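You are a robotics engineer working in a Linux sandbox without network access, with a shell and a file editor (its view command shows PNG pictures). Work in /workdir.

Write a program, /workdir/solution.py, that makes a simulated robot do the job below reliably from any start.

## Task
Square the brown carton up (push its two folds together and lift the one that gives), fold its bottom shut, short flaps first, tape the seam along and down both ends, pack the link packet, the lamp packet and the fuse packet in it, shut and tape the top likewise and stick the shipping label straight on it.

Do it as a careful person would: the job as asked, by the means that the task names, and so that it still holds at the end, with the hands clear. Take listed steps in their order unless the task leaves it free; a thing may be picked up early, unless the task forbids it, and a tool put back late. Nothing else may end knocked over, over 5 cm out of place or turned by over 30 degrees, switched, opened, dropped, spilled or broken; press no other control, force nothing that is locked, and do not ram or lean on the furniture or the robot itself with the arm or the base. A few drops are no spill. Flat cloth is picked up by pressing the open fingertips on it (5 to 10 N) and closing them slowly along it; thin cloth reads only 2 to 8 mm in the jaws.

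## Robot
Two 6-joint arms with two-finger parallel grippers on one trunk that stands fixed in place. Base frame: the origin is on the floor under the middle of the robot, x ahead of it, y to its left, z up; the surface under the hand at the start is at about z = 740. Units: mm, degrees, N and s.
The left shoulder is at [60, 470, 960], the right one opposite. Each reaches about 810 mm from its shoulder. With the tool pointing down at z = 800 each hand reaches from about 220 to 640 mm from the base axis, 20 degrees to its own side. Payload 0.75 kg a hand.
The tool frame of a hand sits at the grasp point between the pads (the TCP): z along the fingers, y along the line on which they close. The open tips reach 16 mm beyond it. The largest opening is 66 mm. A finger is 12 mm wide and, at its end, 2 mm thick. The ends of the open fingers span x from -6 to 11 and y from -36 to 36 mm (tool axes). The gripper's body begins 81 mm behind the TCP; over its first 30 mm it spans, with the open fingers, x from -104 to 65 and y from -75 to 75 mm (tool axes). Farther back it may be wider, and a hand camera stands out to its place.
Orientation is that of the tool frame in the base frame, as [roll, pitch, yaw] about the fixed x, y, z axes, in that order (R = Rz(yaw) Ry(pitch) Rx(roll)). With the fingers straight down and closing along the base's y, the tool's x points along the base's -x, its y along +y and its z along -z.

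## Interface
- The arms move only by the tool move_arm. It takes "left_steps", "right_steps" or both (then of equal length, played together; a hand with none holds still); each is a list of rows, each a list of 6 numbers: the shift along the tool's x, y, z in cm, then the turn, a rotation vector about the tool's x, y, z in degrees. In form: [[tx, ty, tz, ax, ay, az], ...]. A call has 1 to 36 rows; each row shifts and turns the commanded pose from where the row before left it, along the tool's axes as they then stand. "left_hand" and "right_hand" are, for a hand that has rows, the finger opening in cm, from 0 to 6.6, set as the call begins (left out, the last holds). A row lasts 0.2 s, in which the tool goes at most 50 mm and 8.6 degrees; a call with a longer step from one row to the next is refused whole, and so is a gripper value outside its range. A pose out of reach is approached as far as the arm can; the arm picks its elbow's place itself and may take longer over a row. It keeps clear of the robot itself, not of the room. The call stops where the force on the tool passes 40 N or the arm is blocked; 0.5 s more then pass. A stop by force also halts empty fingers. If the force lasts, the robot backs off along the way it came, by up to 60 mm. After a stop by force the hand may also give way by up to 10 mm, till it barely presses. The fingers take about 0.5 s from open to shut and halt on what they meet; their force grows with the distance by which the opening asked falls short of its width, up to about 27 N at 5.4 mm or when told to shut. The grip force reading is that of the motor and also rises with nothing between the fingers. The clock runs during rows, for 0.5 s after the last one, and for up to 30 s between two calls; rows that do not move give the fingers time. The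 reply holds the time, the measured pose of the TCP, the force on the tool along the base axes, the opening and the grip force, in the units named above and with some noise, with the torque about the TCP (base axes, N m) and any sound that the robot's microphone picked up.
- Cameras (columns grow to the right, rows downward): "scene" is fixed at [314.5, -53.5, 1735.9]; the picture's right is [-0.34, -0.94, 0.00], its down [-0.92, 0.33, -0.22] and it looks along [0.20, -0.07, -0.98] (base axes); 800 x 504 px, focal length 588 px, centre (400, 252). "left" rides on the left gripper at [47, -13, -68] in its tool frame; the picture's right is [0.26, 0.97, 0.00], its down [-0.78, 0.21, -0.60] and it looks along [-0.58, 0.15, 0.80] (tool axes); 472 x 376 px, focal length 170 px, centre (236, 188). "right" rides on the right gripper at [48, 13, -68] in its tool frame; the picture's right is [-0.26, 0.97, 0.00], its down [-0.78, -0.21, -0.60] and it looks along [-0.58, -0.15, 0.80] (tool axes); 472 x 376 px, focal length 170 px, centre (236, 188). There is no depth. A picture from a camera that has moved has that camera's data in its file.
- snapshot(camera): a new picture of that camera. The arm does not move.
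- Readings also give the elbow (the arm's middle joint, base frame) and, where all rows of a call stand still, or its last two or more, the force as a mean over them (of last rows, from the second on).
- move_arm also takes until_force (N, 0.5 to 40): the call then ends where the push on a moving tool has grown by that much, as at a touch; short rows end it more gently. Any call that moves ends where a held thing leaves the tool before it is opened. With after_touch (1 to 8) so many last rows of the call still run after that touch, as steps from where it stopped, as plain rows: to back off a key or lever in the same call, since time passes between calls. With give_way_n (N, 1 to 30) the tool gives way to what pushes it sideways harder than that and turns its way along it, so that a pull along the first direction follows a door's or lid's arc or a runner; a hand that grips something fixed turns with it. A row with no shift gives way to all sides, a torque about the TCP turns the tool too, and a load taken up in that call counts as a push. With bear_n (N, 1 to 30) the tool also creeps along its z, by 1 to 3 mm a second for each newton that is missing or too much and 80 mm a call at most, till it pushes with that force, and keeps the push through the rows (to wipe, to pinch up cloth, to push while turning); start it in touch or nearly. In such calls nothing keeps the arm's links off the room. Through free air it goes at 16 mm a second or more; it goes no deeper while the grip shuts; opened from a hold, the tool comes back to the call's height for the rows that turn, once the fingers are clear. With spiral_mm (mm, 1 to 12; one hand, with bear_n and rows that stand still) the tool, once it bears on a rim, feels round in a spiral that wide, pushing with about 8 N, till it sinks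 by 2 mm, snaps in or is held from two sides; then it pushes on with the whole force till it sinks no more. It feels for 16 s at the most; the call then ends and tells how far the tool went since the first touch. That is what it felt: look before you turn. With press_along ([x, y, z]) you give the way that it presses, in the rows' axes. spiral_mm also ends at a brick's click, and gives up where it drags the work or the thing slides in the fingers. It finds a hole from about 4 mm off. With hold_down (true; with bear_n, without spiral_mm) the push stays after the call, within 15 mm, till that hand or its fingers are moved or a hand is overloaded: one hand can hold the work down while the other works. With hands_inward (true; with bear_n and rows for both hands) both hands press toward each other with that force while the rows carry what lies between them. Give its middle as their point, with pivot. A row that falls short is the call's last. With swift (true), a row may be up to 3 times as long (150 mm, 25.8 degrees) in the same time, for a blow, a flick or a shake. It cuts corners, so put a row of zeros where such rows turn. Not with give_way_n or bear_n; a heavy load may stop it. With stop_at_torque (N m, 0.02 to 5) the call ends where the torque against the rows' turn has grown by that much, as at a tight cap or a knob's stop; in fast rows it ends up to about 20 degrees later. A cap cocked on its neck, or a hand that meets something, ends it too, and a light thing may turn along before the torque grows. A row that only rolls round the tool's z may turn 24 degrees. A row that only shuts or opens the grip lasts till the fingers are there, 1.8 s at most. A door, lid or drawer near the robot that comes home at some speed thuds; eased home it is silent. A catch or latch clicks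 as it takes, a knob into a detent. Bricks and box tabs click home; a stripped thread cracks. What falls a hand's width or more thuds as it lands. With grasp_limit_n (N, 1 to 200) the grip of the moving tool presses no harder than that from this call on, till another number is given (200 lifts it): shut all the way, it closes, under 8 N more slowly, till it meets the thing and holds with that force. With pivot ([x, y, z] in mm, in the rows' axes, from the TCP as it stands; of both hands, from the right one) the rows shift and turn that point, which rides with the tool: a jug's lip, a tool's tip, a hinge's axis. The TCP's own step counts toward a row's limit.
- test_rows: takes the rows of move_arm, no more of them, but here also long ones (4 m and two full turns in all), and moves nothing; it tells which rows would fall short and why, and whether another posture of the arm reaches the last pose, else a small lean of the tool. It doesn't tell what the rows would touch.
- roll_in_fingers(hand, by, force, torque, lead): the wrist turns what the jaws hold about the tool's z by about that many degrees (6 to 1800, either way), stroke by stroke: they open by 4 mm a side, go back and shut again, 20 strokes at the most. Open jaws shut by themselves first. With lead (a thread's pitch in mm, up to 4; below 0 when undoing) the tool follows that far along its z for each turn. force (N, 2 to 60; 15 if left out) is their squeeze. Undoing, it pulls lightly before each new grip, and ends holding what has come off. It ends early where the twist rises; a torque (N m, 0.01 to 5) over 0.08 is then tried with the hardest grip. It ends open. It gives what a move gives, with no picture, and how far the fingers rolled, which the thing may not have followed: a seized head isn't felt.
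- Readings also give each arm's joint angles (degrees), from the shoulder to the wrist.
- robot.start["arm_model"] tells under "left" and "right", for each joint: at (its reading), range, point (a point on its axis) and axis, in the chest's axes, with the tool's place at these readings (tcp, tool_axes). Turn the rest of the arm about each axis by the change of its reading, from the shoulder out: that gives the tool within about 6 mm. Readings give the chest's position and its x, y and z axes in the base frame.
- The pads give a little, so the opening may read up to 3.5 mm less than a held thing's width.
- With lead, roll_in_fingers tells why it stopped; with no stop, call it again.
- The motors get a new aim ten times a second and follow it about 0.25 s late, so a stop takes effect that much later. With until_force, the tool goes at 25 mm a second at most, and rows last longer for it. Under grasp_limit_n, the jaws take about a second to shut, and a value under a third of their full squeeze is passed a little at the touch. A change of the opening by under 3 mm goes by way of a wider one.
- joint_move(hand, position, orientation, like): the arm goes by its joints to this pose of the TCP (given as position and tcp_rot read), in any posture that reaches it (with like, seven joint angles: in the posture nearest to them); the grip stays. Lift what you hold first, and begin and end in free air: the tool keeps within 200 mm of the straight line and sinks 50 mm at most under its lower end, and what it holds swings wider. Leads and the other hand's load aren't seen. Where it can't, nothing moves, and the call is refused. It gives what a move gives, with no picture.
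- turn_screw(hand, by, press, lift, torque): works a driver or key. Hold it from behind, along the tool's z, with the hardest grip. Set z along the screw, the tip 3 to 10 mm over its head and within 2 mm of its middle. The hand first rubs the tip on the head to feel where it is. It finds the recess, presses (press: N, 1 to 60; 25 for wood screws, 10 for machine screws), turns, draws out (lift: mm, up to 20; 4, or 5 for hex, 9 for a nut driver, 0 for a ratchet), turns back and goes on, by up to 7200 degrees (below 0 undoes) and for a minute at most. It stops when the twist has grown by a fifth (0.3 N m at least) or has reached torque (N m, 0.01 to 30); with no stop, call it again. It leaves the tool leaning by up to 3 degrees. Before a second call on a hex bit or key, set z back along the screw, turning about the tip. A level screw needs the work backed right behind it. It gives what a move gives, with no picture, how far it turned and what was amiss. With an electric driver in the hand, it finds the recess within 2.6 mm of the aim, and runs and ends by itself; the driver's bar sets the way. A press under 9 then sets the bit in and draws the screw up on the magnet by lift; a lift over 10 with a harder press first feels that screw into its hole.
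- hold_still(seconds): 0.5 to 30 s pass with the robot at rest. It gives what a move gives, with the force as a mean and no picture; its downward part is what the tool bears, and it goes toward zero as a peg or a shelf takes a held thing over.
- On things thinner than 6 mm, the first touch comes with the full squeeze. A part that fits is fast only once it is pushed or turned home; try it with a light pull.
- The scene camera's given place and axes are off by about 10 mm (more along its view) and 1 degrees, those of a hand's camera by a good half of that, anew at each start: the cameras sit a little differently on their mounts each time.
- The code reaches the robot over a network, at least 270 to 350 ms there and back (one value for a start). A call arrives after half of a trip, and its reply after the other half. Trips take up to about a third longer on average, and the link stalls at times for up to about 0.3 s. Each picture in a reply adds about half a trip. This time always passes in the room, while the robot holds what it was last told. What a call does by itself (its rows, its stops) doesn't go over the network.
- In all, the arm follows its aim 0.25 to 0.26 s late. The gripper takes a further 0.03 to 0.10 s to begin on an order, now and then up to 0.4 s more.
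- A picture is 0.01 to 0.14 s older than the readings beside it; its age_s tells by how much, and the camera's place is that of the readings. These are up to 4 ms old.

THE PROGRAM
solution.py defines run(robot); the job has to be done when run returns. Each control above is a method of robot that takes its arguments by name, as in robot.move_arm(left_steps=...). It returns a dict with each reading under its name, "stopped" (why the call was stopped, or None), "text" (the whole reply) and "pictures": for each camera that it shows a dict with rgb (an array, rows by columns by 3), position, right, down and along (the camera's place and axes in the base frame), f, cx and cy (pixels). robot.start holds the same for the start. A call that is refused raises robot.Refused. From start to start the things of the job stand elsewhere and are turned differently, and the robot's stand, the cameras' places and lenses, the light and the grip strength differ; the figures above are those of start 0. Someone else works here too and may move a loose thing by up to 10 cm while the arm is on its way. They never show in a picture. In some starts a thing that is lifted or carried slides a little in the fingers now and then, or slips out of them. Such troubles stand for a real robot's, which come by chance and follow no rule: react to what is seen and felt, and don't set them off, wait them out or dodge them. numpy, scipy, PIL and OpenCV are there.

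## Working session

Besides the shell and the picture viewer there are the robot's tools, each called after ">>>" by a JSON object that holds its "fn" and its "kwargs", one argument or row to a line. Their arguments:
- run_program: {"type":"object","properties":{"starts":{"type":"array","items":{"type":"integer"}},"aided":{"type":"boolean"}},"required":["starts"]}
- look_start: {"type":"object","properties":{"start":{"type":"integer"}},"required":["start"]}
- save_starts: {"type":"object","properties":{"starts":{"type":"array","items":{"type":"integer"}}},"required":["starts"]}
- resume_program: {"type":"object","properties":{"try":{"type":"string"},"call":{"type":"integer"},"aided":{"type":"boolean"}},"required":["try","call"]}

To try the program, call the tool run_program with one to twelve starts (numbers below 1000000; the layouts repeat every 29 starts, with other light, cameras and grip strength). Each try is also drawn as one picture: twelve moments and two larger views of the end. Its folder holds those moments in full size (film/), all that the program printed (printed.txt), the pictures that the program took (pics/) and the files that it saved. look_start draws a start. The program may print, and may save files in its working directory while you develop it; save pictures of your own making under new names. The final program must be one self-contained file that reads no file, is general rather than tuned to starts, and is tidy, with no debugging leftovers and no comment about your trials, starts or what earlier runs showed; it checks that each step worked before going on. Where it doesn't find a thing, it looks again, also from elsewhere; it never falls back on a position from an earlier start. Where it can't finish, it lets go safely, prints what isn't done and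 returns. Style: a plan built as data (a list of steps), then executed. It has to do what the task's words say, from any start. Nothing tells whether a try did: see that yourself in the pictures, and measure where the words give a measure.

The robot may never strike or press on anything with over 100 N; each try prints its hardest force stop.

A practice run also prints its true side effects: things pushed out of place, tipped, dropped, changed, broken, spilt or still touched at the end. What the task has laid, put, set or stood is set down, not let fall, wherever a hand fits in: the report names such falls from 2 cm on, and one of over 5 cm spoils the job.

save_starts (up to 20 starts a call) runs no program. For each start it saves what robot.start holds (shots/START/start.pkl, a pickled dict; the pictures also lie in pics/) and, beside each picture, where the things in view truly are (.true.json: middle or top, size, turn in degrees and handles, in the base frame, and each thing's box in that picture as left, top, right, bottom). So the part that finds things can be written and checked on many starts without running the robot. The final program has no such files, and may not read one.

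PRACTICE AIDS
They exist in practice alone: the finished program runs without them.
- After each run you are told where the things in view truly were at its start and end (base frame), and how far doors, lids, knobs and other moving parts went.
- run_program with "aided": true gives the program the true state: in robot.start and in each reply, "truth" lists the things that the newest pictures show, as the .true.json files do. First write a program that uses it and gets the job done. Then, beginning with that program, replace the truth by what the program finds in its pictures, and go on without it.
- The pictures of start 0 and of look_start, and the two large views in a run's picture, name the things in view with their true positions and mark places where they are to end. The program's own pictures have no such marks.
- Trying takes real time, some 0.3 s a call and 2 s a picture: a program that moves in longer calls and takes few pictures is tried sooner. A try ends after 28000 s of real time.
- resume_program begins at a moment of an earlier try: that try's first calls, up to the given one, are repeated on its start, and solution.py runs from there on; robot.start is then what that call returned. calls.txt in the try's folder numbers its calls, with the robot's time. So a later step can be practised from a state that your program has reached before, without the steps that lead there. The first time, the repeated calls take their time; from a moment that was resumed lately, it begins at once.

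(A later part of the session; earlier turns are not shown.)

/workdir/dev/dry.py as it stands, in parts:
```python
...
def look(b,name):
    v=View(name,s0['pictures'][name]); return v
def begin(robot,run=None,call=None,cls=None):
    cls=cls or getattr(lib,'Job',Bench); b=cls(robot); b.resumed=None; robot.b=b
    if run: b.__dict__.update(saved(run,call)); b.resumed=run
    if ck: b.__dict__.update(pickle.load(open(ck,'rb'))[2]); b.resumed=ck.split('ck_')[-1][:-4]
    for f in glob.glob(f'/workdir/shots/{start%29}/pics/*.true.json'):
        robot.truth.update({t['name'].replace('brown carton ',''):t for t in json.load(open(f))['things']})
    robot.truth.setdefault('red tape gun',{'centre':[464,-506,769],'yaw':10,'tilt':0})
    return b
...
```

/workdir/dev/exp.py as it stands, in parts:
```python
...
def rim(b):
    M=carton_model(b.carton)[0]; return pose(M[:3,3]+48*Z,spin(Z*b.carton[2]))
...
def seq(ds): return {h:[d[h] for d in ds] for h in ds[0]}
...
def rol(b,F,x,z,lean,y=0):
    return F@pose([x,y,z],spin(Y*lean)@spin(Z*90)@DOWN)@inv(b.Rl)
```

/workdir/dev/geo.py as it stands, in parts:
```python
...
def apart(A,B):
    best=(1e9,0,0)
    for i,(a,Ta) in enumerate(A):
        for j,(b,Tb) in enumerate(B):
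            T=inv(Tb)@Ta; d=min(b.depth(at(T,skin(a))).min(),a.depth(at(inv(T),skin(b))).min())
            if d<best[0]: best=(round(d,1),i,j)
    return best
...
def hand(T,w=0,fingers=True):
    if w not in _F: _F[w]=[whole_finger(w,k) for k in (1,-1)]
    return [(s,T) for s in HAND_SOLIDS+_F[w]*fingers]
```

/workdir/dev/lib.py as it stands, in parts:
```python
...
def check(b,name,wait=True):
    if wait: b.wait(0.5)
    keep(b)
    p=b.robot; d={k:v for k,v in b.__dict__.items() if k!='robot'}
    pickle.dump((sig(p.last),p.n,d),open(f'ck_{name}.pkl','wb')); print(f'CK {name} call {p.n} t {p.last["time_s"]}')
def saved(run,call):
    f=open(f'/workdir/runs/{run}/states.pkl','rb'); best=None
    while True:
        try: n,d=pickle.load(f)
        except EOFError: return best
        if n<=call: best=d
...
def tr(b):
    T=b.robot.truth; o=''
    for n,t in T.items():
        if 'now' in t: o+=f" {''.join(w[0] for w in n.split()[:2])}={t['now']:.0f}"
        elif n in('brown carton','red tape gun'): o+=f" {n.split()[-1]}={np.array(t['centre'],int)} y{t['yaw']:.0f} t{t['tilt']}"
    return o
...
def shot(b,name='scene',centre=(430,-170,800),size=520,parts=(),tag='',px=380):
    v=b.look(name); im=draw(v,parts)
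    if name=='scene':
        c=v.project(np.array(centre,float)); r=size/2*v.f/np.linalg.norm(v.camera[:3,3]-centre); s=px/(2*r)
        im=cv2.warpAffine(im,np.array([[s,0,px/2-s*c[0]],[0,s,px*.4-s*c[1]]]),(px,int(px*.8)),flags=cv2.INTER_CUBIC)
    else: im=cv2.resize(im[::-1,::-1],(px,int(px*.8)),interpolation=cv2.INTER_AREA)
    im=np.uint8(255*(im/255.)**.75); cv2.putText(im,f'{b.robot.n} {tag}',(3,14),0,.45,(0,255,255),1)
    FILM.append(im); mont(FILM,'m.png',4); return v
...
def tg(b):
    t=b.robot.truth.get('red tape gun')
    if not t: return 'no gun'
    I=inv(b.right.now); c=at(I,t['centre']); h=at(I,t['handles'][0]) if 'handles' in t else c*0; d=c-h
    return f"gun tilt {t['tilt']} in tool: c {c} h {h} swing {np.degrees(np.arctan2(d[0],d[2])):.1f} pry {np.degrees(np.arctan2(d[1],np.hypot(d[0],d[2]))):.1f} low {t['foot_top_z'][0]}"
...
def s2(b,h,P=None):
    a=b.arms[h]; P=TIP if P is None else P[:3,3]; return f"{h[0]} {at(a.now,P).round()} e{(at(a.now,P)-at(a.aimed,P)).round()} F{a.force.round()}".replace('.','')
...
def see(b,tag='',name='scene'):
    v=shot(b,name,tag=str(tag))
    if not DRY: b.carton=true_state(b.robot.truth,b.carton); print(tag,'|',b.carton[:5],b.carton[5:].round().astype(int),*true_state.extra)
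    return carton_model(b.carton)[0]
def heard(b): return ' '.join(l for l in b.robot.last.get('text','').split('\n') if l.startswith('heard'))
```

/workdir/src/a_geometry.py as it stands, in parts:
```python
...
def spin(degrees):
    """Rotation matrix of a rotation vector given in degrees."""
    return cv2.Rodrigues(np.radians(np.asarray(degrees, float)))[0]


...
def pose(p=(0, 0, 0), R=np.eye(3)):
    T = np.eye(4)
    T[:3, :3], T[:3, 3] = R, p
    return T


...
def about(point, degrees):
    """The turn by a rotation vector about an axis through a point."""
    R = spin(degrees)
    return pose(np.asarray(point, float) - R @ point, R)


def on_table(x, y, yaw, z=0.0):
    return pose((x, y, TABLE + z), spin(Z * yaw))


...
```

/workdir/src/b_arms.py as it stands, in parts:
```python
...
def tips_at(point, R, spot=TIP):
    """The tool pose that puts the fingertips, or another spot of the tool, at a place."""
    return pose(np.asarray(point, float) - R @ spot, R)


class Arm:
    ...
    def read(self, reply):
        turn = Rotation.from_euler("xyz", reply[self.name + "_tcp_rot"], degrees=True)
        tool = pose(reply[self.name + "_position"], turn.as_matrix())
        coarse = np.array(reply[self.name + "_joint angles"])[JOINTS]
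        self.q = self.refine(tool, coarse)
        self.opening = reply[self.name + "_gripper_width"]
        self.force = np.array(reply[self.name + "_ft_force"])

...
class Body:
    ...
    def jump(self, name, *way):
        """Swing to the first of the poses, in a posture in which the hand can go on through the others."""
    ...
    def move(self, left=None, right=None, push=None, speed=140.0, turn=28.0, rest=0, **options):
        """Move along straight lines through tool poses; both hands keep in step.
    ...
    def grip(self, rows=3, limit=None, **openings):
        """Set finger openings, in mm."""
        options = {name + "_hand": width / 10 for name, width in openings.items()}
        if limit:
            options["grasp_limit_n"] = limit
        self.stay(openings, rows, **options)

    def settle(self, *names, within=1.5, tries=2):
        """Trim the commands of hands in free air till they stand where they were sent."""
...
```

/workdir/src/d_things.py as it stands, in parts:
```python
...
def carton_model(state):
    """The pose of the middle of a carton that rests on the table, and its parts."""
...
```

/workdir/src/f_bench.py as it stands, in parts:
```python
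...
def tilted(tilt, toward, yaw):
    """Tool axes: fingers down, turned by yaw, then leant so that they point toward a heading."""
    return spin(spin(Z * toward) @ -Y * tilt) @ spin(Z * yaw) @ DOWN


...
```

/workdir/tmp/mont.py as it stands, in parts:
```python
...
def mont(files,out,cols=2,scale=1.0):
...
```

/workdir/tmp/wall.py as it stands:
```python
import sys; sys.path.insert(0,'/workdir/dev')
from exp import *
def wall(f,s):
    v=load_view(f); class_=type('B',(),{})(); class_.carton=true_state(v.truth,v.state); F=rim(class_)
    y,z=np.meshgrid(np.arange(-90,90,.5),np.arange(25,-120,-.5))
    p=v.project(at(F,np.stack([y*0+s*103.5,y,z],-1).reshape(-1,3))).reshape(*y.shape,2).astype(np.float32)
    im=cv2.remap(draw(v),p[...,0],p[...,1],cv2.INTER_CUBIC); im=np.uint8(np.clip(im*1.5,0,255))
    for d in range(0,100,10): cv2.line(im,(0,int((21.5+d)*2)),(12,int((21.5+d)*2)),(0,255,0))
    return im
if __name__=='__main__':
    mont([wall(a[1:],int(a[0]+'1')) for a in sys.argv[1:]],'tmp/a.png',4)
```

View /workdir/tmp/a.png

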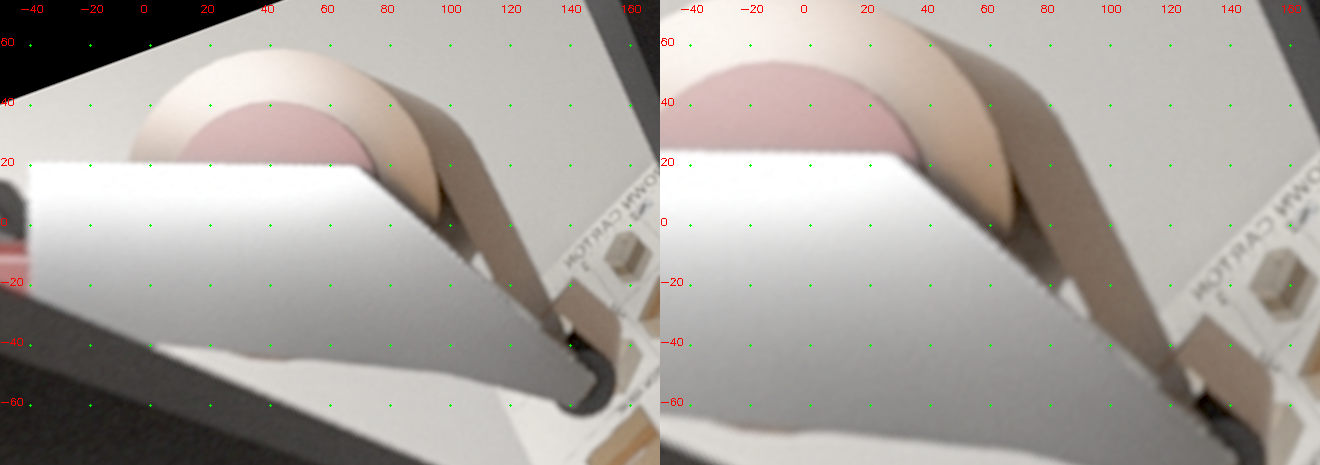

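```bash
cd /workdir
cat runs/017_start35/solution.py; cat runs/015_start35/solution.py 2>/dev/null || cat runs/015_*/solution.py | head -50
```

```text
import sys; sys.path.insert(0,'/workdir/dev')
from exp import *
def run(robot):
    b=begin(robot); b.carton=np.r_[415,-108,-89,0,76,np.zeros(8)]
    b.jump('left',pose((300,130,930),tilted(50,-60,-60)))
    see(b,'start'); b.look('left')
    for goal in (135,147):
        T=carton_model(b.carton)[1][0][1]@pose([100,0,-3.5]); sk=b.carton[SKEW]
        def top(t,up=0): return T@tips_at([80+140*np.cos(np.radians(t)),0,7+140*np.sin(np.radians(t))+up],tilted(20,180,180),HEEL)
        b.move(right=top(sk,25)); b.settle('right'); b.move(right=top(sk),push={'right':-5*Z},speed=50,rest=1); print(s2(b,'right'))
        b.move(right=[top(t) for t in np.linspace(sk,goal,8)],speed=70,rest=1); print(s2(b,'right')); see(b,goal)
        b.move(right=[top(t) for t in np.linspace(goal,92,6)]+[top(90,40)],push={'right':[-k*Z for k in (5,4,3,2,1,0,0)]},speed=70)
        b.move(right=T@tips_at([220,0,200],tilted(20,180,180)))
        M=see(b,'rest'); b.look('left')
        if b.carton[SKEW]>84: break
    check(b,'s4')
    def clamp(M,out,roll): return {h:M@pose(R=spin(X*roll))@tips_at([s*(103.5+out),0,0],tilted(72,90+90*s,90+90*s),TOE) for h,s in (('left',-1),('right',1))}
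    def both(Ms,out,roll): return {h:[clamp(m,out,roll)[h] for m in Ms] for h in HANDS}
    for h,p in clamp(pose(Z*90)@M,35,45).items(): b.jump(h,p)
    b.move(**clamp(M,20,45)); b.settle(*HANDS)
    f=M[:3,0]*5
    b.move(**clamp(M,0,45),speed=40); b.move(push={'left':f,'right':-f},rest=1); print(s2(b,'left'),s2(b,'right')); see(b,'clamp')
    E=on_table(400,-115,-90)
    Ms=[]
    for r in np.linspace(0,90,7):
        z=73.5*np.cos(np.radians(r))+119.5*np.sin(np.radians(r))+12
        Ms.append(blend(pose(-73.5*Z)@M,E,r/90)@pose(Z*z,spin(-X*r)))
    b.move(**both(Ms[:4],0,45),speed=80); print(s2(b,'left'),s2(b,'right')); see(b,'half')
    Ms.append(pose(-12*Z)@Ms[-1])
    b.move(**both(Ms[4:],0,45),speed=80,rest=1); print(s2(b,'left'),s2(b,'right')); see(b,'down')
    b.move(push={'left':0*Z,'right':0*Z}); b.move(**clamp(Ms[-1],30,45),speed=60); see(b,'free'); check(b,'s5')
import sys; sys.path.insert(0,'/workdir/dev')
from exp import *
def run(robot):
    b=begin(robot); cached_survey(b); clear6(b)
    rz={6:8.5,35:7.5,64:6.5}[START]
    T=on_table(*b.places['carton']); P=lambda x,z:T@tips_at([x,0,z],tilted(0,180,180))
    b.jump('right',P(255,80)); b.move(right=[P(255,4),P(190,4),P(200,4),P(200,100)],speed=60); b.jump('right',PARK['right']); b.jump('left',PARK['left'])
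    b.places['carton'],sh=fit([b.look('scene')],flat_parts,b.places['carton']+[0,55,0],(15,15,5),'card'); print(b.places['carton'],sh,tr(b)[:40])
    T=on_table(*b.places['carton'])@pose([-100,0,3.5]); I=inv(T); R=T[:3,:3]
    Lp=lambda x,z,t: T@tips_at([x,0,z],tilted(t,0,0),TOE)
    Rp=lambda x,z,t: T@tips_at([x,0,z],tilted(t,180,180),TOE)
    toe=lambda h:at(I@b.arms[h].now,TOE)
    def rep(tag):
        b.look('scene'); print(tag,toe('left'),toe('right'),round(np.linalg.norm((toe('left')-toe('right'))[::2]),1),b.left.force,b.right.force,b.robot.truth.get('left wall',{}).get('now'),b.robot.truth.get('inside',{}).get('top'))
    b.jump('left',Lp(-25,80,28)); b.jump('right',Rp(355,80,30))
    b.move(left=Lp(-12,10,28),right=Rp(352,10,30)); b.settle('left','right')
    b.move(left=Lp(-12,1.2,28),right=Rp(352,1.5,30),push={'left':-4*Z,'right':-4*Z},rest=2); rep('table')
    dz=toe('right')[2]-1.5
    b.move(right=Rp(348,rz-3.5+dz,30),push={'left':-2*Z,'right':0*Z},speed=30,rest=1); b.settle('right',within=.6,tries=4); rep('level')
    b.move(left=Lp(0,1.2,28),right=Rp(340,rz-3.5+dz,30),speed=20,rest=1); rep('touch')
    def squeeze(f,a): d=R@spin(-Y*a)@X; return {'left':f*R@X*np.cos(np.radians(a))-3*Z,'right':-f*d}
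    b.move(push=squeeze(6,1),rest=1); rep('6N')
    A=[T@pose(R=spin(-Y*a))@I for a in (5,10)]
    b.move(left=[a@b.left.aimed for a in A],right=[a@b.right.aimed for a in A],push=squeeze(6,11),speed=50,rest=1); rep('lift'); check(b,'s1')
    L0=np.linalg.norm((toe('left')-toe('right'))[::2])
    for f in (10,13,16,19,22):
        b.move(push=squeeze(f,11),rest=2); rep(f)
        if np.linalg.norm((toe('left')-toe('right'))[::2])<L0-4 or DRY: break
    else: return
    def arc(t): return Rp(200+140*np.cos(np.radians(t)),140*np.sin(np.radians(t))+dz,22)
    for t,f in ((40,10),(55,7),(75,5),(95,4),(108,4)):
        lt=np.interp(t,[25,95],[38,56])
        b.move(left=Lp(-2,10*np.sin(np.radians(lt))-3.5,lt),right=arc(t),push=squeeze(f,t*.4),speed=50,rest=1); rep(t)
    shot(b); check(b,'s2')
    b.move(right=arc(118),speed=50,rest=1); rep(118); b.settle('right'); rep('settled'); shot(b); shot(b,'left'); shot(b,'right')
    b.move(right=[arc(t) for t in (105,92,80)],push={'left':0*Z,'right':0*Z},speed=50,rest=1); rep('back')
    b.move(left=[Lp(-20,12,56),Lp(-60,100,40)],right=Rp(300,180,22)); rep('free'); shot(b); check(b,'s3')
```

```bash
cd /workdir
cat >> dev/exp.py <<'EOF'
def put_gun(b):
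    G=b.gun_home; u0,w0=-82,39
    def arc(a,tool=0,up=0):
        p=at(about([153,0,0],Y*a),[u0,-17,w0]); return G@pose(p+Z*up,spin(-Y*tool)@DOWN)
    b.move(right=[arc(55,35,90),arc(55,35,10)],push={'right':0*Z},rest=1)
    b.move(right=[arc(55,35,-2),arc(55,0,-2)]+[arc(a,0,-2) for a in (45,35,25,15,7,0)],speed=70,rest=1)
    b.grip(right=50); b.move(right=arc(0,0,90))
def clamp(M,out,roll,tilt=72,shift=0): return {h:M@pose(Y*shift,spin(X*roll))@tips_at([s*(103.5+out),0,0],tilted(tilt,90+90*s,90+90*s),TOE) for h,s in (('left',-1),('right',1))}
def flip(b,turn,to,first,tilt=72,shift=0,lift=12):
    s=b.carton.copy(); M=carton_model(s)[0]; roll=first-s[ROLL]; C=lambda M,o:clamp(M,o,roll,tilt,shift)
    e=s.copy(); e[:3]=to; e[ROLL]=90*round((s[ROLL]+turn)/90)
    Ms=[pose(Z*lift)@carton_model(x)[0] for x in np.linspace(s,e,7)]; Ms.append(pose(-lift*Z)@Ms[-1])
    for h,w in seq([C(pose(Z*70)@M,35)]+[C(m,0) for m in Ms]).items(): b.jump(h,*w)
    b.move(**C(M,20),left_hand=6.6,right_hand=6.6); b.settle(*HANDS); f=M[:3,0]*5
    b.move(**C(M,0),speed=40); b.move(push={'left':f,'right':-f},rest=1)
    b.move(**seq([C(m,0) for m in Ms]),speed=80,rest=1); print(s2(b,'left'),s2(b,'right'))
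    b.move(push={'left':0*Z,'right':0*Z}); b.move(**C(Ms[-1],30),speed=60); b.carton=e; see(b,'flipped')
    b.move(**C(pose(Z*70)@Ms[-1],35))
def pack_poses(name,place,M,x,floor):
    w,l,h=PACKETS[name]; hold=tips_at([0,21,h-12],spin(Z*90)@DOWN)
    P=pose(R=spin(Y*-np.sign(x)*6)@spin(X*15)); low=at(P,PACKET_SOLIDS[name].points)[:,2].min(); tip=at(P@hold,TIP)
    return on_table(*place)@hold, M@pose([x,25-tip[1],floor-low])@P@hold, hold
EOF
cat > tmp/pk.py <<'EOF'
import sys; sys.path.insert(0,'/workdir/dev')
from exp import *; from geo import *
s=np.r_[355,-20,-90,90,90,[90]*4,[0]*4]; parts=carton_model(s)[1]; M=on_table(*s[:3])
for n,x,fl in (('link',-30,7),('lamp',30,7),('fuse',0,44)):
    a,p,hold=pack_poses(n,(0,0,0),M,x,fl); print(n,at(p,TIP),[apart([h],parts) for h in hand(p,60)],apart([(PACKET_SOLIDS[n],p@inv(hold))],parts[:4]))
EOF
python tmp/pk.py | sed 's/np.float64//g'
cat > solution.py <<'EOF'
import sys; sys.path.insert(0,'/workdir/dev')
from exp import *
def run(robot):
    b=begin(robot); F=rim(b)
    def go(*way,speed=35):
        b.move(right=[rol(b,F,x,z,l) for x,z,l,n,f in way],push={'right':[f*F[:3,:3]@[np.cos(np.radians(n)),0,-np.sin(np.radians(n))] for x,z,l,n,f in way]},speed=speed)
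        print(way[-1],at(inv(F)@b.right.now,b.Rl[:3,3]).round(),b.right.force.round(),b.right.opening)
    b.move(push={'right':-13*Z}); go((90,15,48,90,13))
    go((92,17,50,90,0),(122,15,72,90,0),(122,-2,80,180,0))
    for f in (3,6,9): go((115,-2,80,180,f))
    for z in (-14,-26,-38,-50): go((115,z,80,180,10))
    for l in (55,45,38,32,26):
        go((115+max(45-l,0)*.5,-50,l,180,4))
        if 'snap' in heard(b): break
    go((160,-50,45,180,0),speed=100)
    b.move(right=rol(b,F,135,-45,72,85)); shot(b,'right'); print(tg(b))
    b.move(push={'left':0*Z},rest=1); b.move(left=pose(Z*60)@b.left.aimed); b.right.spot=TIP; check(b,'taped')
    put_gun(b); b.jump('right',PARK['right']); b.jump('left',PARK['left']); see(b,'gun'); b.look('right'); print(tr(b))
    flip(b,90,(400,-150,-90),-55); flip(b,90,(380,-150,-90),-65,shift=12); check(b,'upright')
    flip(b,0,(355,-20,-90),0,40,10); b.jump('right',PARK['right']); b.jump('left',PARK['left']); see(b,'moved'); check(b,'moved')
    places={'link':(492,222,0),'lamp':(397,224,-66),'fuse':(302,231,0)}
    for n,x,fl in (('link',30,7),('lamp',-30,7),('fuse',0,44)):
        M=on_table(*b.carton[:3]); A,B,hold=pack_poses(n,places[n],M,x,fl); up=lambda P,z:pose(Z*(TABLE+z-at(P,TIP)[2]))@P
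        b.jump('left',up(A,90),A,up(A,235),up(B,235),B); b.move(left=up(A,55),left_hand=6.6); b.settle('left'); b.move(left=A,speed=60); b.grip(left=0,limit=18,rows=6); print(b.left.opening)
        b.move(left=[up(A,235),up(B,235),up(B,120)],rest=1); b.settle('left'); shot(b,'left')
        b.move(left=B,speed=50,rest=1); print(s2(b,'left')); see(b,n); b.grip(left=PACKETS[n][0]+10); b.move(left=[up(B,200),pose(Y*150)@up(B,220)]); see(b,n)
    check(b,'packed')
EOF
python dev/dry.py 35 runs/034_start35/ck_s14.pkl
```

```text
link [380.    7.1 791.3] [((7.4), 0, 11), ((28.6), 0, 10), ((11.6), 0, 8), ((7.3), 0, 10), ((25.7), 0, 11), ((37.3), 0, 8)] ((6.2), 0, 0)
lamp [380.  -46.8 791. ] [((7.7), 0, 9), ((28.3), 0, 10), ((11.6), 0, 8), ((7.3), 0, 10), ((37.3), 0, 8), ((26.0), 0, 9)] ((17.5), 0, 0)
fuse [380.  -20.  817.8] [((25.0), 0, 11), ((36.3), 0, 10), ((41.0), 0, 8), ((6.6), 0, 10), ((37.3), 0, 8), ((37.3), 0, 8)] ((19.6), 0, 0)
l [403 -46 809] e[0 0 0] F[-1 -3 14] r [ 403 -254  809] e[0 0 0] F[4 3 0]
l [382 -46 800] e[0 0 0] F[-1 -3 14] r [ 382 -254  800] e[0 0 0] F[4 3 0]
l [355  87 799] e[0 0 0] F[-1 -3 14] r [ 355 -127  799] e[0 0 0] F[4 3 0]Traceback (most recent call last):
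  File "/workdir/dev/dry.py", line 40, in <module>
    r=Fake(); g=runpy.run_path('/workdir/solution.py',{'print':lambda *a,**k:None}); g['run'](r); print('dry ok',r.n,'calls',round(r.last['time_s']),'s')
                                                                                     ~~~~~~~~^^^
  File "/workdir/solution.py", line 24, in run
    b.jump('left',up(A,90),A,up(A,235),up(B,235),B); b.move(left=up(A,55),left_hand=6.6); b.settle('left'); b.move(left=A,speed=60); b.grip(left=0,limit=18,rows=6); print(b.left.opening)
    ~~~~~~^^^^^^^^^^^^^^^^^^^^^^^^^^^^^^^^^^^^^^^^^
  File "/workdir/src/b_arms.py", line 217, in jump
    q = arm.entry(way)
  File "/workdir/src/b_arms.py", line 150, in entry
    raise Trouble(f"the {self.name} hand cannot follow a way from {way[0][:3, 3].round()}")
lib.Trouble: the left hand cannot follow a way from [492. 248. 846.]
```

```bash
cd /workdir && python - <<'EOF'
s=open('solution.py').read()
s=s.replace("up(A,235),up(B,235)","up(A,215),up(E,215)").replace("; up=lambda P,z","; E=pack_poses(n,places[n],M,-15,fl)[1]; up=lambda P,z").replace("'link':(492,222,0)","'link':(492,222,-180)")
open('solution.py','w').write(s)
EOF
python dev/dry.py 35 runs/034_start35/ck_s14.pkl | tail -1
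```

```text
dry ok 84 calls 193 s
```

>>> {"fn": "resume_program", "kwargs": {
  "try": "034_start35",
  "call": 199,
  "aided": true
}}

```text
start 35: the program crashed; ended at 427 s after 51 calls; force stops 1, the hardest at 40 N; side effects: ks carton right is still touched; ks carton left top is still touched; picture: runs/039_start35/film.png
truly, at the start (base frame, mm): link packet middle [428.0, 64.0, 757.0], turned -68.0 degrees; brown carton inside top [378.0, -140.0, 813.0], turned -90.0 degrees; lamp packet middle [398.0, 224.0, 759.0], turned -66.0 degrees; fuse packet middle [302.0, 61.0, 755.0], turned -161.0 degrees; shipping label middle [573.0, 90.0, 815.0], turned -90.0 degrees; brown carton left bottom flap middle [340.0, -110.0, 748.0], turned to 0.0 degrees (shut 90.0, open 0.0); brown carton front bottom flap middle [336.0, -140.0, 742.0], turned to 0.0 degrees (shut 90.0, open 0.0); brown carton left wall middle [420.0, -110.0, 748.0], turned to 2.0 degrees (shut 90.0, open 0.0); brown carton back bottom flap middle [336.0, -280.0, 751.0], turned to 0.0 degrees (shut 90.0, open 0.0); brown carton back wall middle [420.0, -280.0, 751.0], turned to 178.0 degrees (shut 90.0, open 0.0); brown carton left top flap middle [500.0, -110.0, 748.0], turned to 0.0 degrees (shut 90.0, open 0.0); brown carton front top flap middle [504.0, -140.0, 742.0], turned to 0.0 degrees (shut 90.0, open 0.0); brown carton back top flap middle [504.0, -280.0, 751.0], turned to 0.0 degrees (shut 90.0, open 0.0); label feeder middle [606.0, 90.0, 777.0], turned -90.0 degrees
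truly, at the end (base frame, mm): brown carton middle [470.0, -145.0, 790.0], turned -90.0 degrees; link packet middle [492.0, 222.0, 757.0], turned -180.0 degrees; brown carton inside top [398.0, -145.0, 748.0], turned -90.0 degrees; lamp packet middle [397.0, 224.0, 759.0], turned -66.0 degrees; fuse packet middle [302.0, 231.0, 755.0], turned -180.0 degrees; shipping label middle [573.0, 90.0, 815.0], turned -90.0 degrees; brown carton left top flap middle [398.0, -45.0, 870.0], turned to 1.2 degrees (shut 90.0, open 0.0); brown carton right top flap middle [398.0, -247.0, 870.0], turned to 1.1 degrees (shut 90.0, open 0.0); brown carton right wall middle [397.0, -248.0, 790.0], turned to 88.9 degrees (shut 90.0, open 0.0); brown carton left wall middle [398.0, -44.0, 790.0], turned to 88.9 degrees (shut 90.0, open 0.0); brown carton right bottom flap middle [397.0, -212.0, 746.0], turned to 89.9 degrees (shut 90.0, open 0.0); brown carton left bottom flap middle [398.0, -80.0, 746.0], turned to 89.9 degrees (shut 90.0, open 0.0); brown carton back top flap middle [327.0, -147.0, 874.0], turned to 1.1 degrees (shut 90.0, open 0.0); brown carton back wall middle [326.0, -147.0, 790.0], turned to 91.1 degrees (shut 90.0, open 0.0); brown carton front top flap middle [469.0, -145.0, 874.0], turned to 1.0 degrees (shut 90.0, open 0.0); brown carton back bottom flap middle [361.0, -147.0, 742.0], turned to 89.8 degrees (shut 90.0, open 0.0)
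truly, parts that move: brown carton left bottom flap turns from 90 (shut) to 0 (open) degrees: 0 at the start, 0 to 90 on the way, 89.9 at the end; brown carton front bottom flap turns from 90 (shut) to 0 (open) degrees: 0 at the start, 0 to 90.3 on the way, 90.2 at the end; brown carton left wall turns from 90 (shut) to 0 (open) degrees: 2 at the start, 2 to 88.9 on the way, 88.9 at the end; brown carton back bottom flap turns from 90 (shut) to 0 (open) degrees: 0 at the start, 0 to 90.2 on the way, 89.8 at the end; brown carton back wall turns from 90 (shut) to 0 (open) degrees: 178 at the start, 91.1 to 178 on the way, 91.1 at the end; brown carton left top flap turns from 90 (shut) to 0 (open) degrees: 0 at the start, 0 to 1.2 on the way, 1.2 at the end; brown carton front top flap turns from 90 (shut) to 0 (open) degrees: 0 at the start, 0 to 1.8 on the way, 1 at the end; brown carton back top flap turns from 90 (shut) to 0 (open) degrees: 0 at the start, 0 to 1.2 on the way, 1.1 at the end
Traceback (most recent call last):
  File "solution.py", line 19, in run
    flip(b,90,(400,-150,-90),-55); flip(b,90,(380,-150,-90),-65,shift=12); check(b,'upright')
                                   ~~~~^^^^^^^^^^^^^^^^^^^^^^^^^^^^^^^^^^
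  File "/workdir/dev/exp.py", line 47, in flip
    b.move(**seq([C(m,0) for m in Ms]),speed=80,rest=1); print(s2(b,'left'),s2(b,'right'))
    ~~~~~~^^^^^^^^^^^^^^^^^^^^^^^^^^^^^^^^^^^^^^^^^^^^^
  File "/workdir/src/b_arms.py", line 249, in move
    self.play({name: goals[1:] + goals[-1:] * rest for name, goals in track.items()}, **options)
    ~~~~~~~~~^^^^^^^^^^^^^^^^^^^^^^^^^^^^^^^^^^^^^^^^^^^^^^^^^^^^^^^^^^^^^^^^^^^^^^^^^^^^^^^^^^^
  File "/workdir/src/b_arms.py", line 280, in play
    raise Trouble(f"a move was stopped: {stopped}")
lib.Trouble: a move was stopped: stopped in row 19 (right hand): the force on the tool passed its limit at 40 N (the readings are from after the stop); the commanded pose is now the measured one
```

```bash
cd /workdir; cat runs/039_start35/log.txt
```

```text
resumed /034_start35/ck_s14.pkl 0.0
  [201] heard: rip, rip, rip, rip, rip
(90, 15, 48, 90, 13) [102.  -1.   6.] [-0.  1.  2.] 21.9
(122, -2, 80, 180, 0) [127.   3.  -7.] [-0. -1. -2.] 21.6
(115, -2, 80, 180, 3) [116.  -1.  -5.] [ 6. -6. -7.] 21.6
(115, -2, 80, 180, 6) [116.  -1.  -5.] [ 4. -7. -7.] 21.6
  [205] heard: rip
(115, -2, 80, 180, 9) [115.  -2.  -4.] [ 3. -8. -7.] 21.6
  [206] heard: rip
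(115, -14, 80, 180, 10) [112.  -2. -15.] [ 0. -6. -1.] 21.9
  [207] heard: rip
(115, -26, 80, 180, 10) [112.  -3. -27.] [ 0. -5. -0.] 21.9
(115, -38, 80, 180, 10) [111.  -3. -39.] [ 0. -6. -0.] 21.9
(115, -50, 80, 180, 10) [111.  -3. -52.] [ 0. -6. -1.] 22.2
(115.0, -50, 55, 180, 4) [110.  -1. -48.] [ 1. -0. -9.] 22.2
(115.0, -50, 45, 180, 4) [108.  -1. -46.] [ 0. -0. -8.] 22.2
(118.5, -50, 38, 180, 4) [110.  -1. -44.] [ 1. -1. -8.] 22.2
(121.5, -50, 32, 180, 4) [112.  -1. -45.] [ 1. -0. -8.] 22.2
(124.5, -50, 26, 180, 4) [112.   3. -41.] [-7. -1. -8.] 22.2
(160, -50, 45, 180, 0) [166.   5. -51.] [ 0.  1. -2.] 22.2
gun tilt 89 in tool: c [  0.3  12.  100.9] h [2.7 3.  6.7] swing -1.5 pry 5.5 low 823.0
CK taped call 220 t 360.4
  [221] heard: snap
gun | [ 380.8 -148.2  -90.4  -90.3   88.9] [90 90 90 90  2  0  1  1] -1.7 1.8
 carton=[ 309 -146  859] y-91 t90 gun=[ 477 -506  769] y10 t0 rw=89 rb=90 rt=-0 fb=90 bb=90
l [402 -46 811] e[-1  0  1] F[-7 12  5] r [ 406 -258  812] e[ 3 -4  3] F[-4 -7  7]
flipped | [ 402.4 -149.   -89.4    0.    88.9] [90 90 90 90  1  0  1  1] 0.0 2.3
  [250] stops so far: 1, the hardest at 40 N
  [250] stopped in row 19 (right hand): the force on the tool passed its limit at 40 N (the readings are from after the stop); the commanded pose is now the measured one
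```

View /workdir/runs/039_start35/m.png

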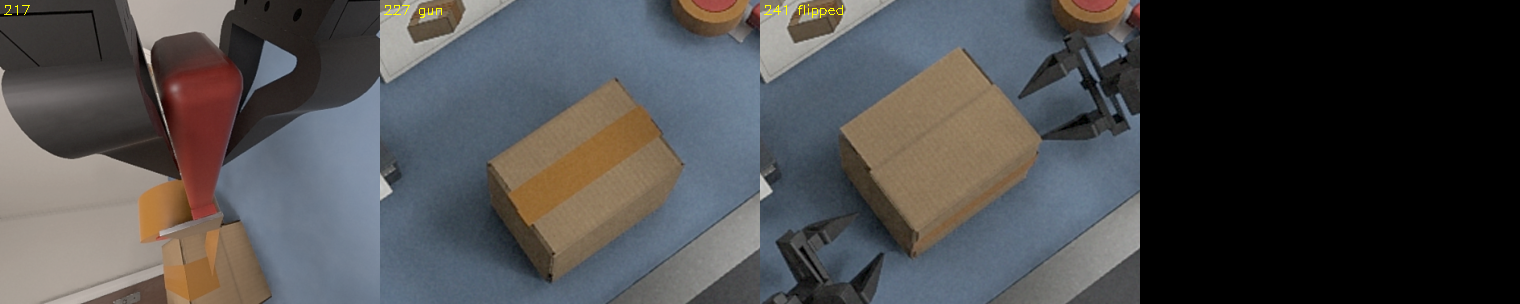

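```bash
cd /workdir && ls runs/039_start35/film | tail -4; python - <<'EOF'
import sys; sys.path.insert(0,'/workdir/dev'); sys.path.insert(0,'/workdir/tmp')
from wall import *
for c in (247,248,249,250):
    d=saved('039_start35',c)
    for h,a in d['arms'].items(): print(c,h,at(a.now,TOE),a.q,a.force,a.opening)
fs=sorted(glob.glob('runs/039_start35/film/*.png'))[-3:]
ims=[cv2.imread(f) for f in fs]; print(ims[0].shape)
w=wall('runs/039_start35/v217_right.pkl',1)
mont([cv2.resize(i[130:420,300:660],(360,290)) for i in ims]+[w],'tmp/a.png',4)
EOF
```

```text
08_400s.png
09_409s.png
10_409s.png
11_427s.png
247 left [412.  -24.6 813.6] [ 35.   60.4  75.  -81.2 -70.9 108.4] [ 7.1 -6.2 -6.8] 65.7
247 right [ 415.5 -273.4  813.3] [  -2.2   51.4   98.9 -105.3  -92.3   94.7] [-0.5  0.5 -5.4] 65.7
248 left [412.7 -43.4 818.2] [ 36.7  61.7  71.1 -80.6 -69.6 110.2] [-7.1  7.2  5. ] 65.7
248 right [ 417.6 -255.5  815. ] [   0.2   51.1   98.7 -103.1  -91.    95.2] [ 2.1 -1.4 -5.6] 65.7
249 left [413.5 -43.6 818.2] [ 36.7  61.6  71.2 -80.5 -69.4 110.5] [-4.8  9.   2.9] 65.4
249 right [ 417.7 -254.9  815.3] [   0.2   51.1   98.8 -102.9  -91.    94.8] [ 5.4 -5.3 -4.6] 66.0
250 left [385.8 -42.6 833.2] [ 44.5  44.1  97.8 -58.5 -47.4  18.2] [-3.7  3.1  1.5] 65.7
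250 right [ 388.8 -254.2  833. ] [  0.6  33.4 126.6 -86.6 -71.9   8.6] [-3.7 -0.8  2.1] 65.7
(400, 640, 3)
```

View /workdir/tmp/a.png

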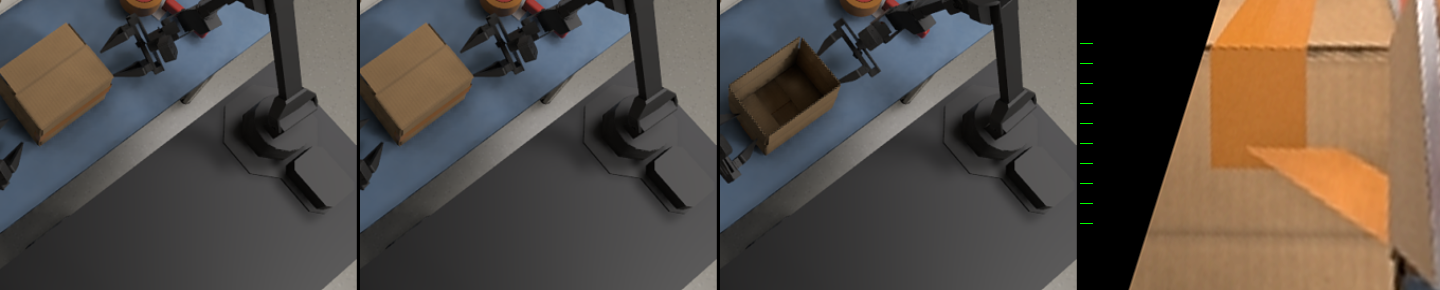

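```bash
cd /workdir && cp solution.py dev/tape039.py
python - <<'EOF'
L=open('dev/tape039.py').read().split('\n')
mid='''    b=begin(robot,'039_start35',249); print(b.right.limits)
    s=b.carton.copy(); C=lambda M,o:clamp(M,o,-65-s[ROLL],72,12); e=s.copy(); e[:4]=(380,-150,-90,90)
    Ms=[pose(Z*12)@carton_model(x)[0] for x in np.linspace(s,e,10)]; Ms+=[pose(-z*Z)@Ms[-1] for z in (6,12)]
    try:
        for part in [Ms[:6]]+[[m] for m in Ms[6:]]:
            b.move(**seq([C(m,0) for m in part]),speed=50,turn=15); print(s2(b,'left'),s2(b,'right'),b.right.q,b.right.q-b.right.goal)
    except Trouble as t: print(t)
    shot(b,centre=(350,-350,820),size=600)
    b.move(push={'left':0*Z,'right':0*Z}); b.move(**{h:pose([0,k*35,60])@b.arms[h].aimed for h,k in zip(HANDS,(1,-1))}); b.carton=e; see(b,'up'); check(b,'upright')'''
open('solution.py','w').write('\n'.join(L[:3]+[mid]+L[19:]))
EOF
python dev/dry.py 35 | tail -1
```

```text
dry ok 48 calls 108 s
```

>>> {"fn": "resume_program", "kwargs": {
  "try": "039_start35",
  "call": 249,
  "aided": true
}}

```text
start 35: the program ran to its end; ended at 551 s after 71 calls; force stops 0; side effects: none; picture: runs/040_start35/film.png
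truly, at the start (base frame, mm): link packet middle [428.0, 64.0, 757.0], turned -68.0 degrees; brown carton inside top [378.0, -140.0, 813.0], turned -90.0 degrees; lamp packet middle [398.0, 224.0, 759.0], turned -66.0 degrees; fuse packet middle [302.0, 61.0, 755.0], turned -161.0 degrees; shipping label middle [573.0, 90.0, 815.0], turned -90.0 degrees; brown carton left bottom flap middle [340.0, -110.0, 748.0], turned to 0.0 degrees (shut 90.0, open 0.0); brown carton front bottom flap middle [336.0, -140.0, 742.0], turned to 0.0 degrees (shut 90.0, open 0.0); brown carton left wall middle [420.0, -110.0, 748.0], turned to 2.0 degrees (shut 90.0, open 0.0); brown carton back bottom flap middle [336.0, -280.0, 751.0], turned to 0.0 degrees (shut 90.0, open 0.0); brown carton back wall middle [420.0, -280.0, 751.0], turned to 178.0 degrees (shut 90.0, open 0.0); brown carton left top flap middle [500.0, -110.0, 748.0], turned to 0.0 degrees (shut 90.0, open 0.0); brown carton front top flap middle [504.0, -140.0, 742.0], turned to 0.0 degrees (shut 90.0, open 0.0); brown carton back top flap middle [504.0, -280.0, 751.0], turned to 0.0 degrees (shut 90.0, open 0.0); label feeder middle [606.0, 90.0, 777.0], turned -90.0 degrees
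truly, at the end (base frame, mm): brown carton middle [431.0, -19.0, 790.0], turned -91.0 degrees; link packet middle [372.0, -45.0, 765.0], turned -91.0 degrees; brown carton inside top [359.0, -18.0, 748.0], turned -91.0 degrees; lamp packet middle [370.0, 10.0, 766.0], turned -91.0 degrees; fuse packet middle [276.0, 154.0, 755.0], turned 180.0 degrees; shipping label middle [573.0, 90.0, 815.0], turned -90.0 degrees; brown carton left top flap middle [361.0, 82.0, 870.0], turned to 1.0 degrees (shut 90.0, open 0.0); brown carton front top flap middle [431.0, -19.0, 874.0], turned to 1.0 degrees (shut 90.0, open 0.0); brown carton left wall middle [361.0, 83.0, 790.0], turned to 88.9 degrees (shut 90.0, open 0.0); brown carton back top flap middle [288.0, -19.0, 874.0], turned to 1.0 degrees (shut 90.0, open 0.0); brown carton left bottom flap middle [361.0, 47.0, 746.0], turned to 89.8 degrees (shut 90.0, open 0.0); brown carton back wall middle [287.0, -19.0, 791.0], turned to 91.1 degrees (shut 90.0, open 0.0); brown carton right top flap middle [358.0, -121.0, 870.0], turned to -0.0 degrees (shut 90.0, open 0.0); brown carton front bottom flap middle [395.0, -18.0, 742.0], turned to 90.1 degrees (shut 90.0, open 0.0); brown carton back bottom flap middle [323.0, -19.0, 742.0], turned to 89.7 degrees (shut 90.0, open 0.0); label feeder middle [606.0, 90.0, 777.0], turned -90.0 degrees
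truly, parts that move: brown carton left bottom flap turns from 90 (shut) to 0 (open) degrees: 0 at the start, 0 to 90 on the way, 89.8 at the end; brown carton front bottom flap turns from 90 (shut) to 0 (open) degrees: 0 at the start, 0 to 90.3 on the way, 90.1 at the end; brown carton left wall turns from 90 (shut) to 0 (open) degrees: 2 at the start, 2 to 88.9 on the way, 88.9 at the end; brown carton back bottom flap turns from 90 (shut) to 0 (open) degrees: 0 at the start, 0 to 90.2 on the way, 89.7 at the end; brown carton back wall turns from 90 (shut) to 0 (open) degrees: 178 at the start, 91.1 to 178 on the way, 91.1 at the end; brown carton left top flap turns from 90 (shut) to 0 (open) degrees: 0 at the start, 0 to 1.1 on the way, 1 at the end; brown carton front top flap turns from 90 (shut) to 0 (open) degrees: 0 at the start, 0 to 1.8 on the way, 1 at the end; brown carton back top flap turns from 90 (shut) to 0 (open) degrees: 0 at the start, 0 to 1.1 on the way, 1 at the end
```

```bash
cd /workdir; cat runs/040_start35/log.txt
```

```text
[[-175.  175.]
 [-104.   70.]
 [   2.  178.]
 [-175.  175.]
 [-105.  126.]
 [-175.  175.]]
l [393 -42 840] e[-3  3 -1] F[ 7 -0 -6] r [ 398 -255  841] e[ 1 -1  1] F[ 6 -6 -6] [  0.5  34.5 117.3 -97.2 -76.4  45.3] [-0.2  0.1 -0.5 -0.5 -0.3  0.6]
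l [389 -42 836] e[-4  3 -1] F[ 6 -2 -6] r [ 394 -254  838] e[ 1 -1  1] F[ 6 -5 -5] [  0.7  33.2 121.  -94.1 -73.9  32.7] [-0.1 -0.  -0.5 -0.6 -0.2  0.7]
l [388 -42 829] e[-1  4 -1] F[ 6 -1 -6] r [ 392 -254  832] e[ 3 -0  2] F[ 5 -5 -5] [  0.8  33.  124.3 -89.8 -72.2  18.7] [-0.  -0.1 -0.6 -0.3 -0.1  0.5]
l [383 -42 823] e[-3  3  1] F[ 3  2 -3] r [ 388 -254  822] e[ 2 -0  0] F[ 2 -4  2] [  0.8  34.1 127.6 -85.  -71.3   4.1] [-0.1 -0.  -0.3 -0.2  0.1  0.6]
l [383 -42 816] e[1 4 4] F[2 4 3] r [ 384 -254  813] e[ 2 -0  2] F[ 4 -4  4] [  0.9  36.2 130.1 -80.1 -72.2 -11.4] [-0.1 -0.1 -0.4 -0.3 -0.3  0.6]
l [382 -43 812] e[-1  3  7] F[-3 10  7] r [ 383 -255  808] e[ 1 -1  3] F[-4 -7  8] [  0.7  37.3 129.9 -80.1 -72.4 -11.9] [-0.3 -0.2 -0.2 -0.6 -0.4  1. ]
l [382 -43 807] e[0 3 8] F[-3 10  6] r [ 383 -256  802] e[ 1 -2  3] F[-4 -6  7] [  0.6  38.6 129.5 -79.9 -72.6 -12.8] [-0.4 -0.2 -0.3 -0.7 -0.5  1. ]
up | [ 391.9 -146.4  -90.5   89.6   88.9] [90 90 90 90  1  0  1  1] -1.3 2.4
CK upright call 261 t 441.8
l [356  87 800] e[1 0 2] F[2 4 2] r [ 353 -133  796] e[-2 -6 -2] F[ -4 -10   3]
flipped | [358.1 -19.  -91.   89.8  88.9] [90 90 90 90  1  0  1  1] -1.1 1.8
moved | [358.2 -18.8 -91.1  89.9  88.9] [90 90 90 90  1  0  1  1] -1.5 1.5
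CK moved call 281 t 478.6
49.2
l [384 -48 797] e[ 1 -2  5] F[-4  8  0]
link | [358.1 -19.  -91.   89.8  88.9] [90 90 90 90  1  0  1  1] -1.1 1.8
link | [359.1 -18.8 -91.1  89.8  88.9] [90 90 90 90  1  0  1  1] -1.3 1.8
50.7
l [385   7 794] e[ 0 -1  3] F[ 1 -3  1]
lamp | [359.1 -18.9 -91.1  89.8  88.9] [90 90 90 90  1  0  1  1] -1.1 1.8
lamp | [359.2 -18.8 -91.   89.8  88.9] [90 90 90 90  1  0  1  1] -1.2 1.8
26.1
l [386 -20 822] e[ 2 -1  4] F[ 2 -3  2]
fuse | [359.1 -18.8 -91.1  89.8  88.9] [90 90 90 90  1  0  1  1] -1.3 1.8
fuse | [359.2 -18.8 -91.   89.8  88.9] [90 90 90 90  1  0  1  1] -1.2 1.8
CK packed call 320 t 550.9
```

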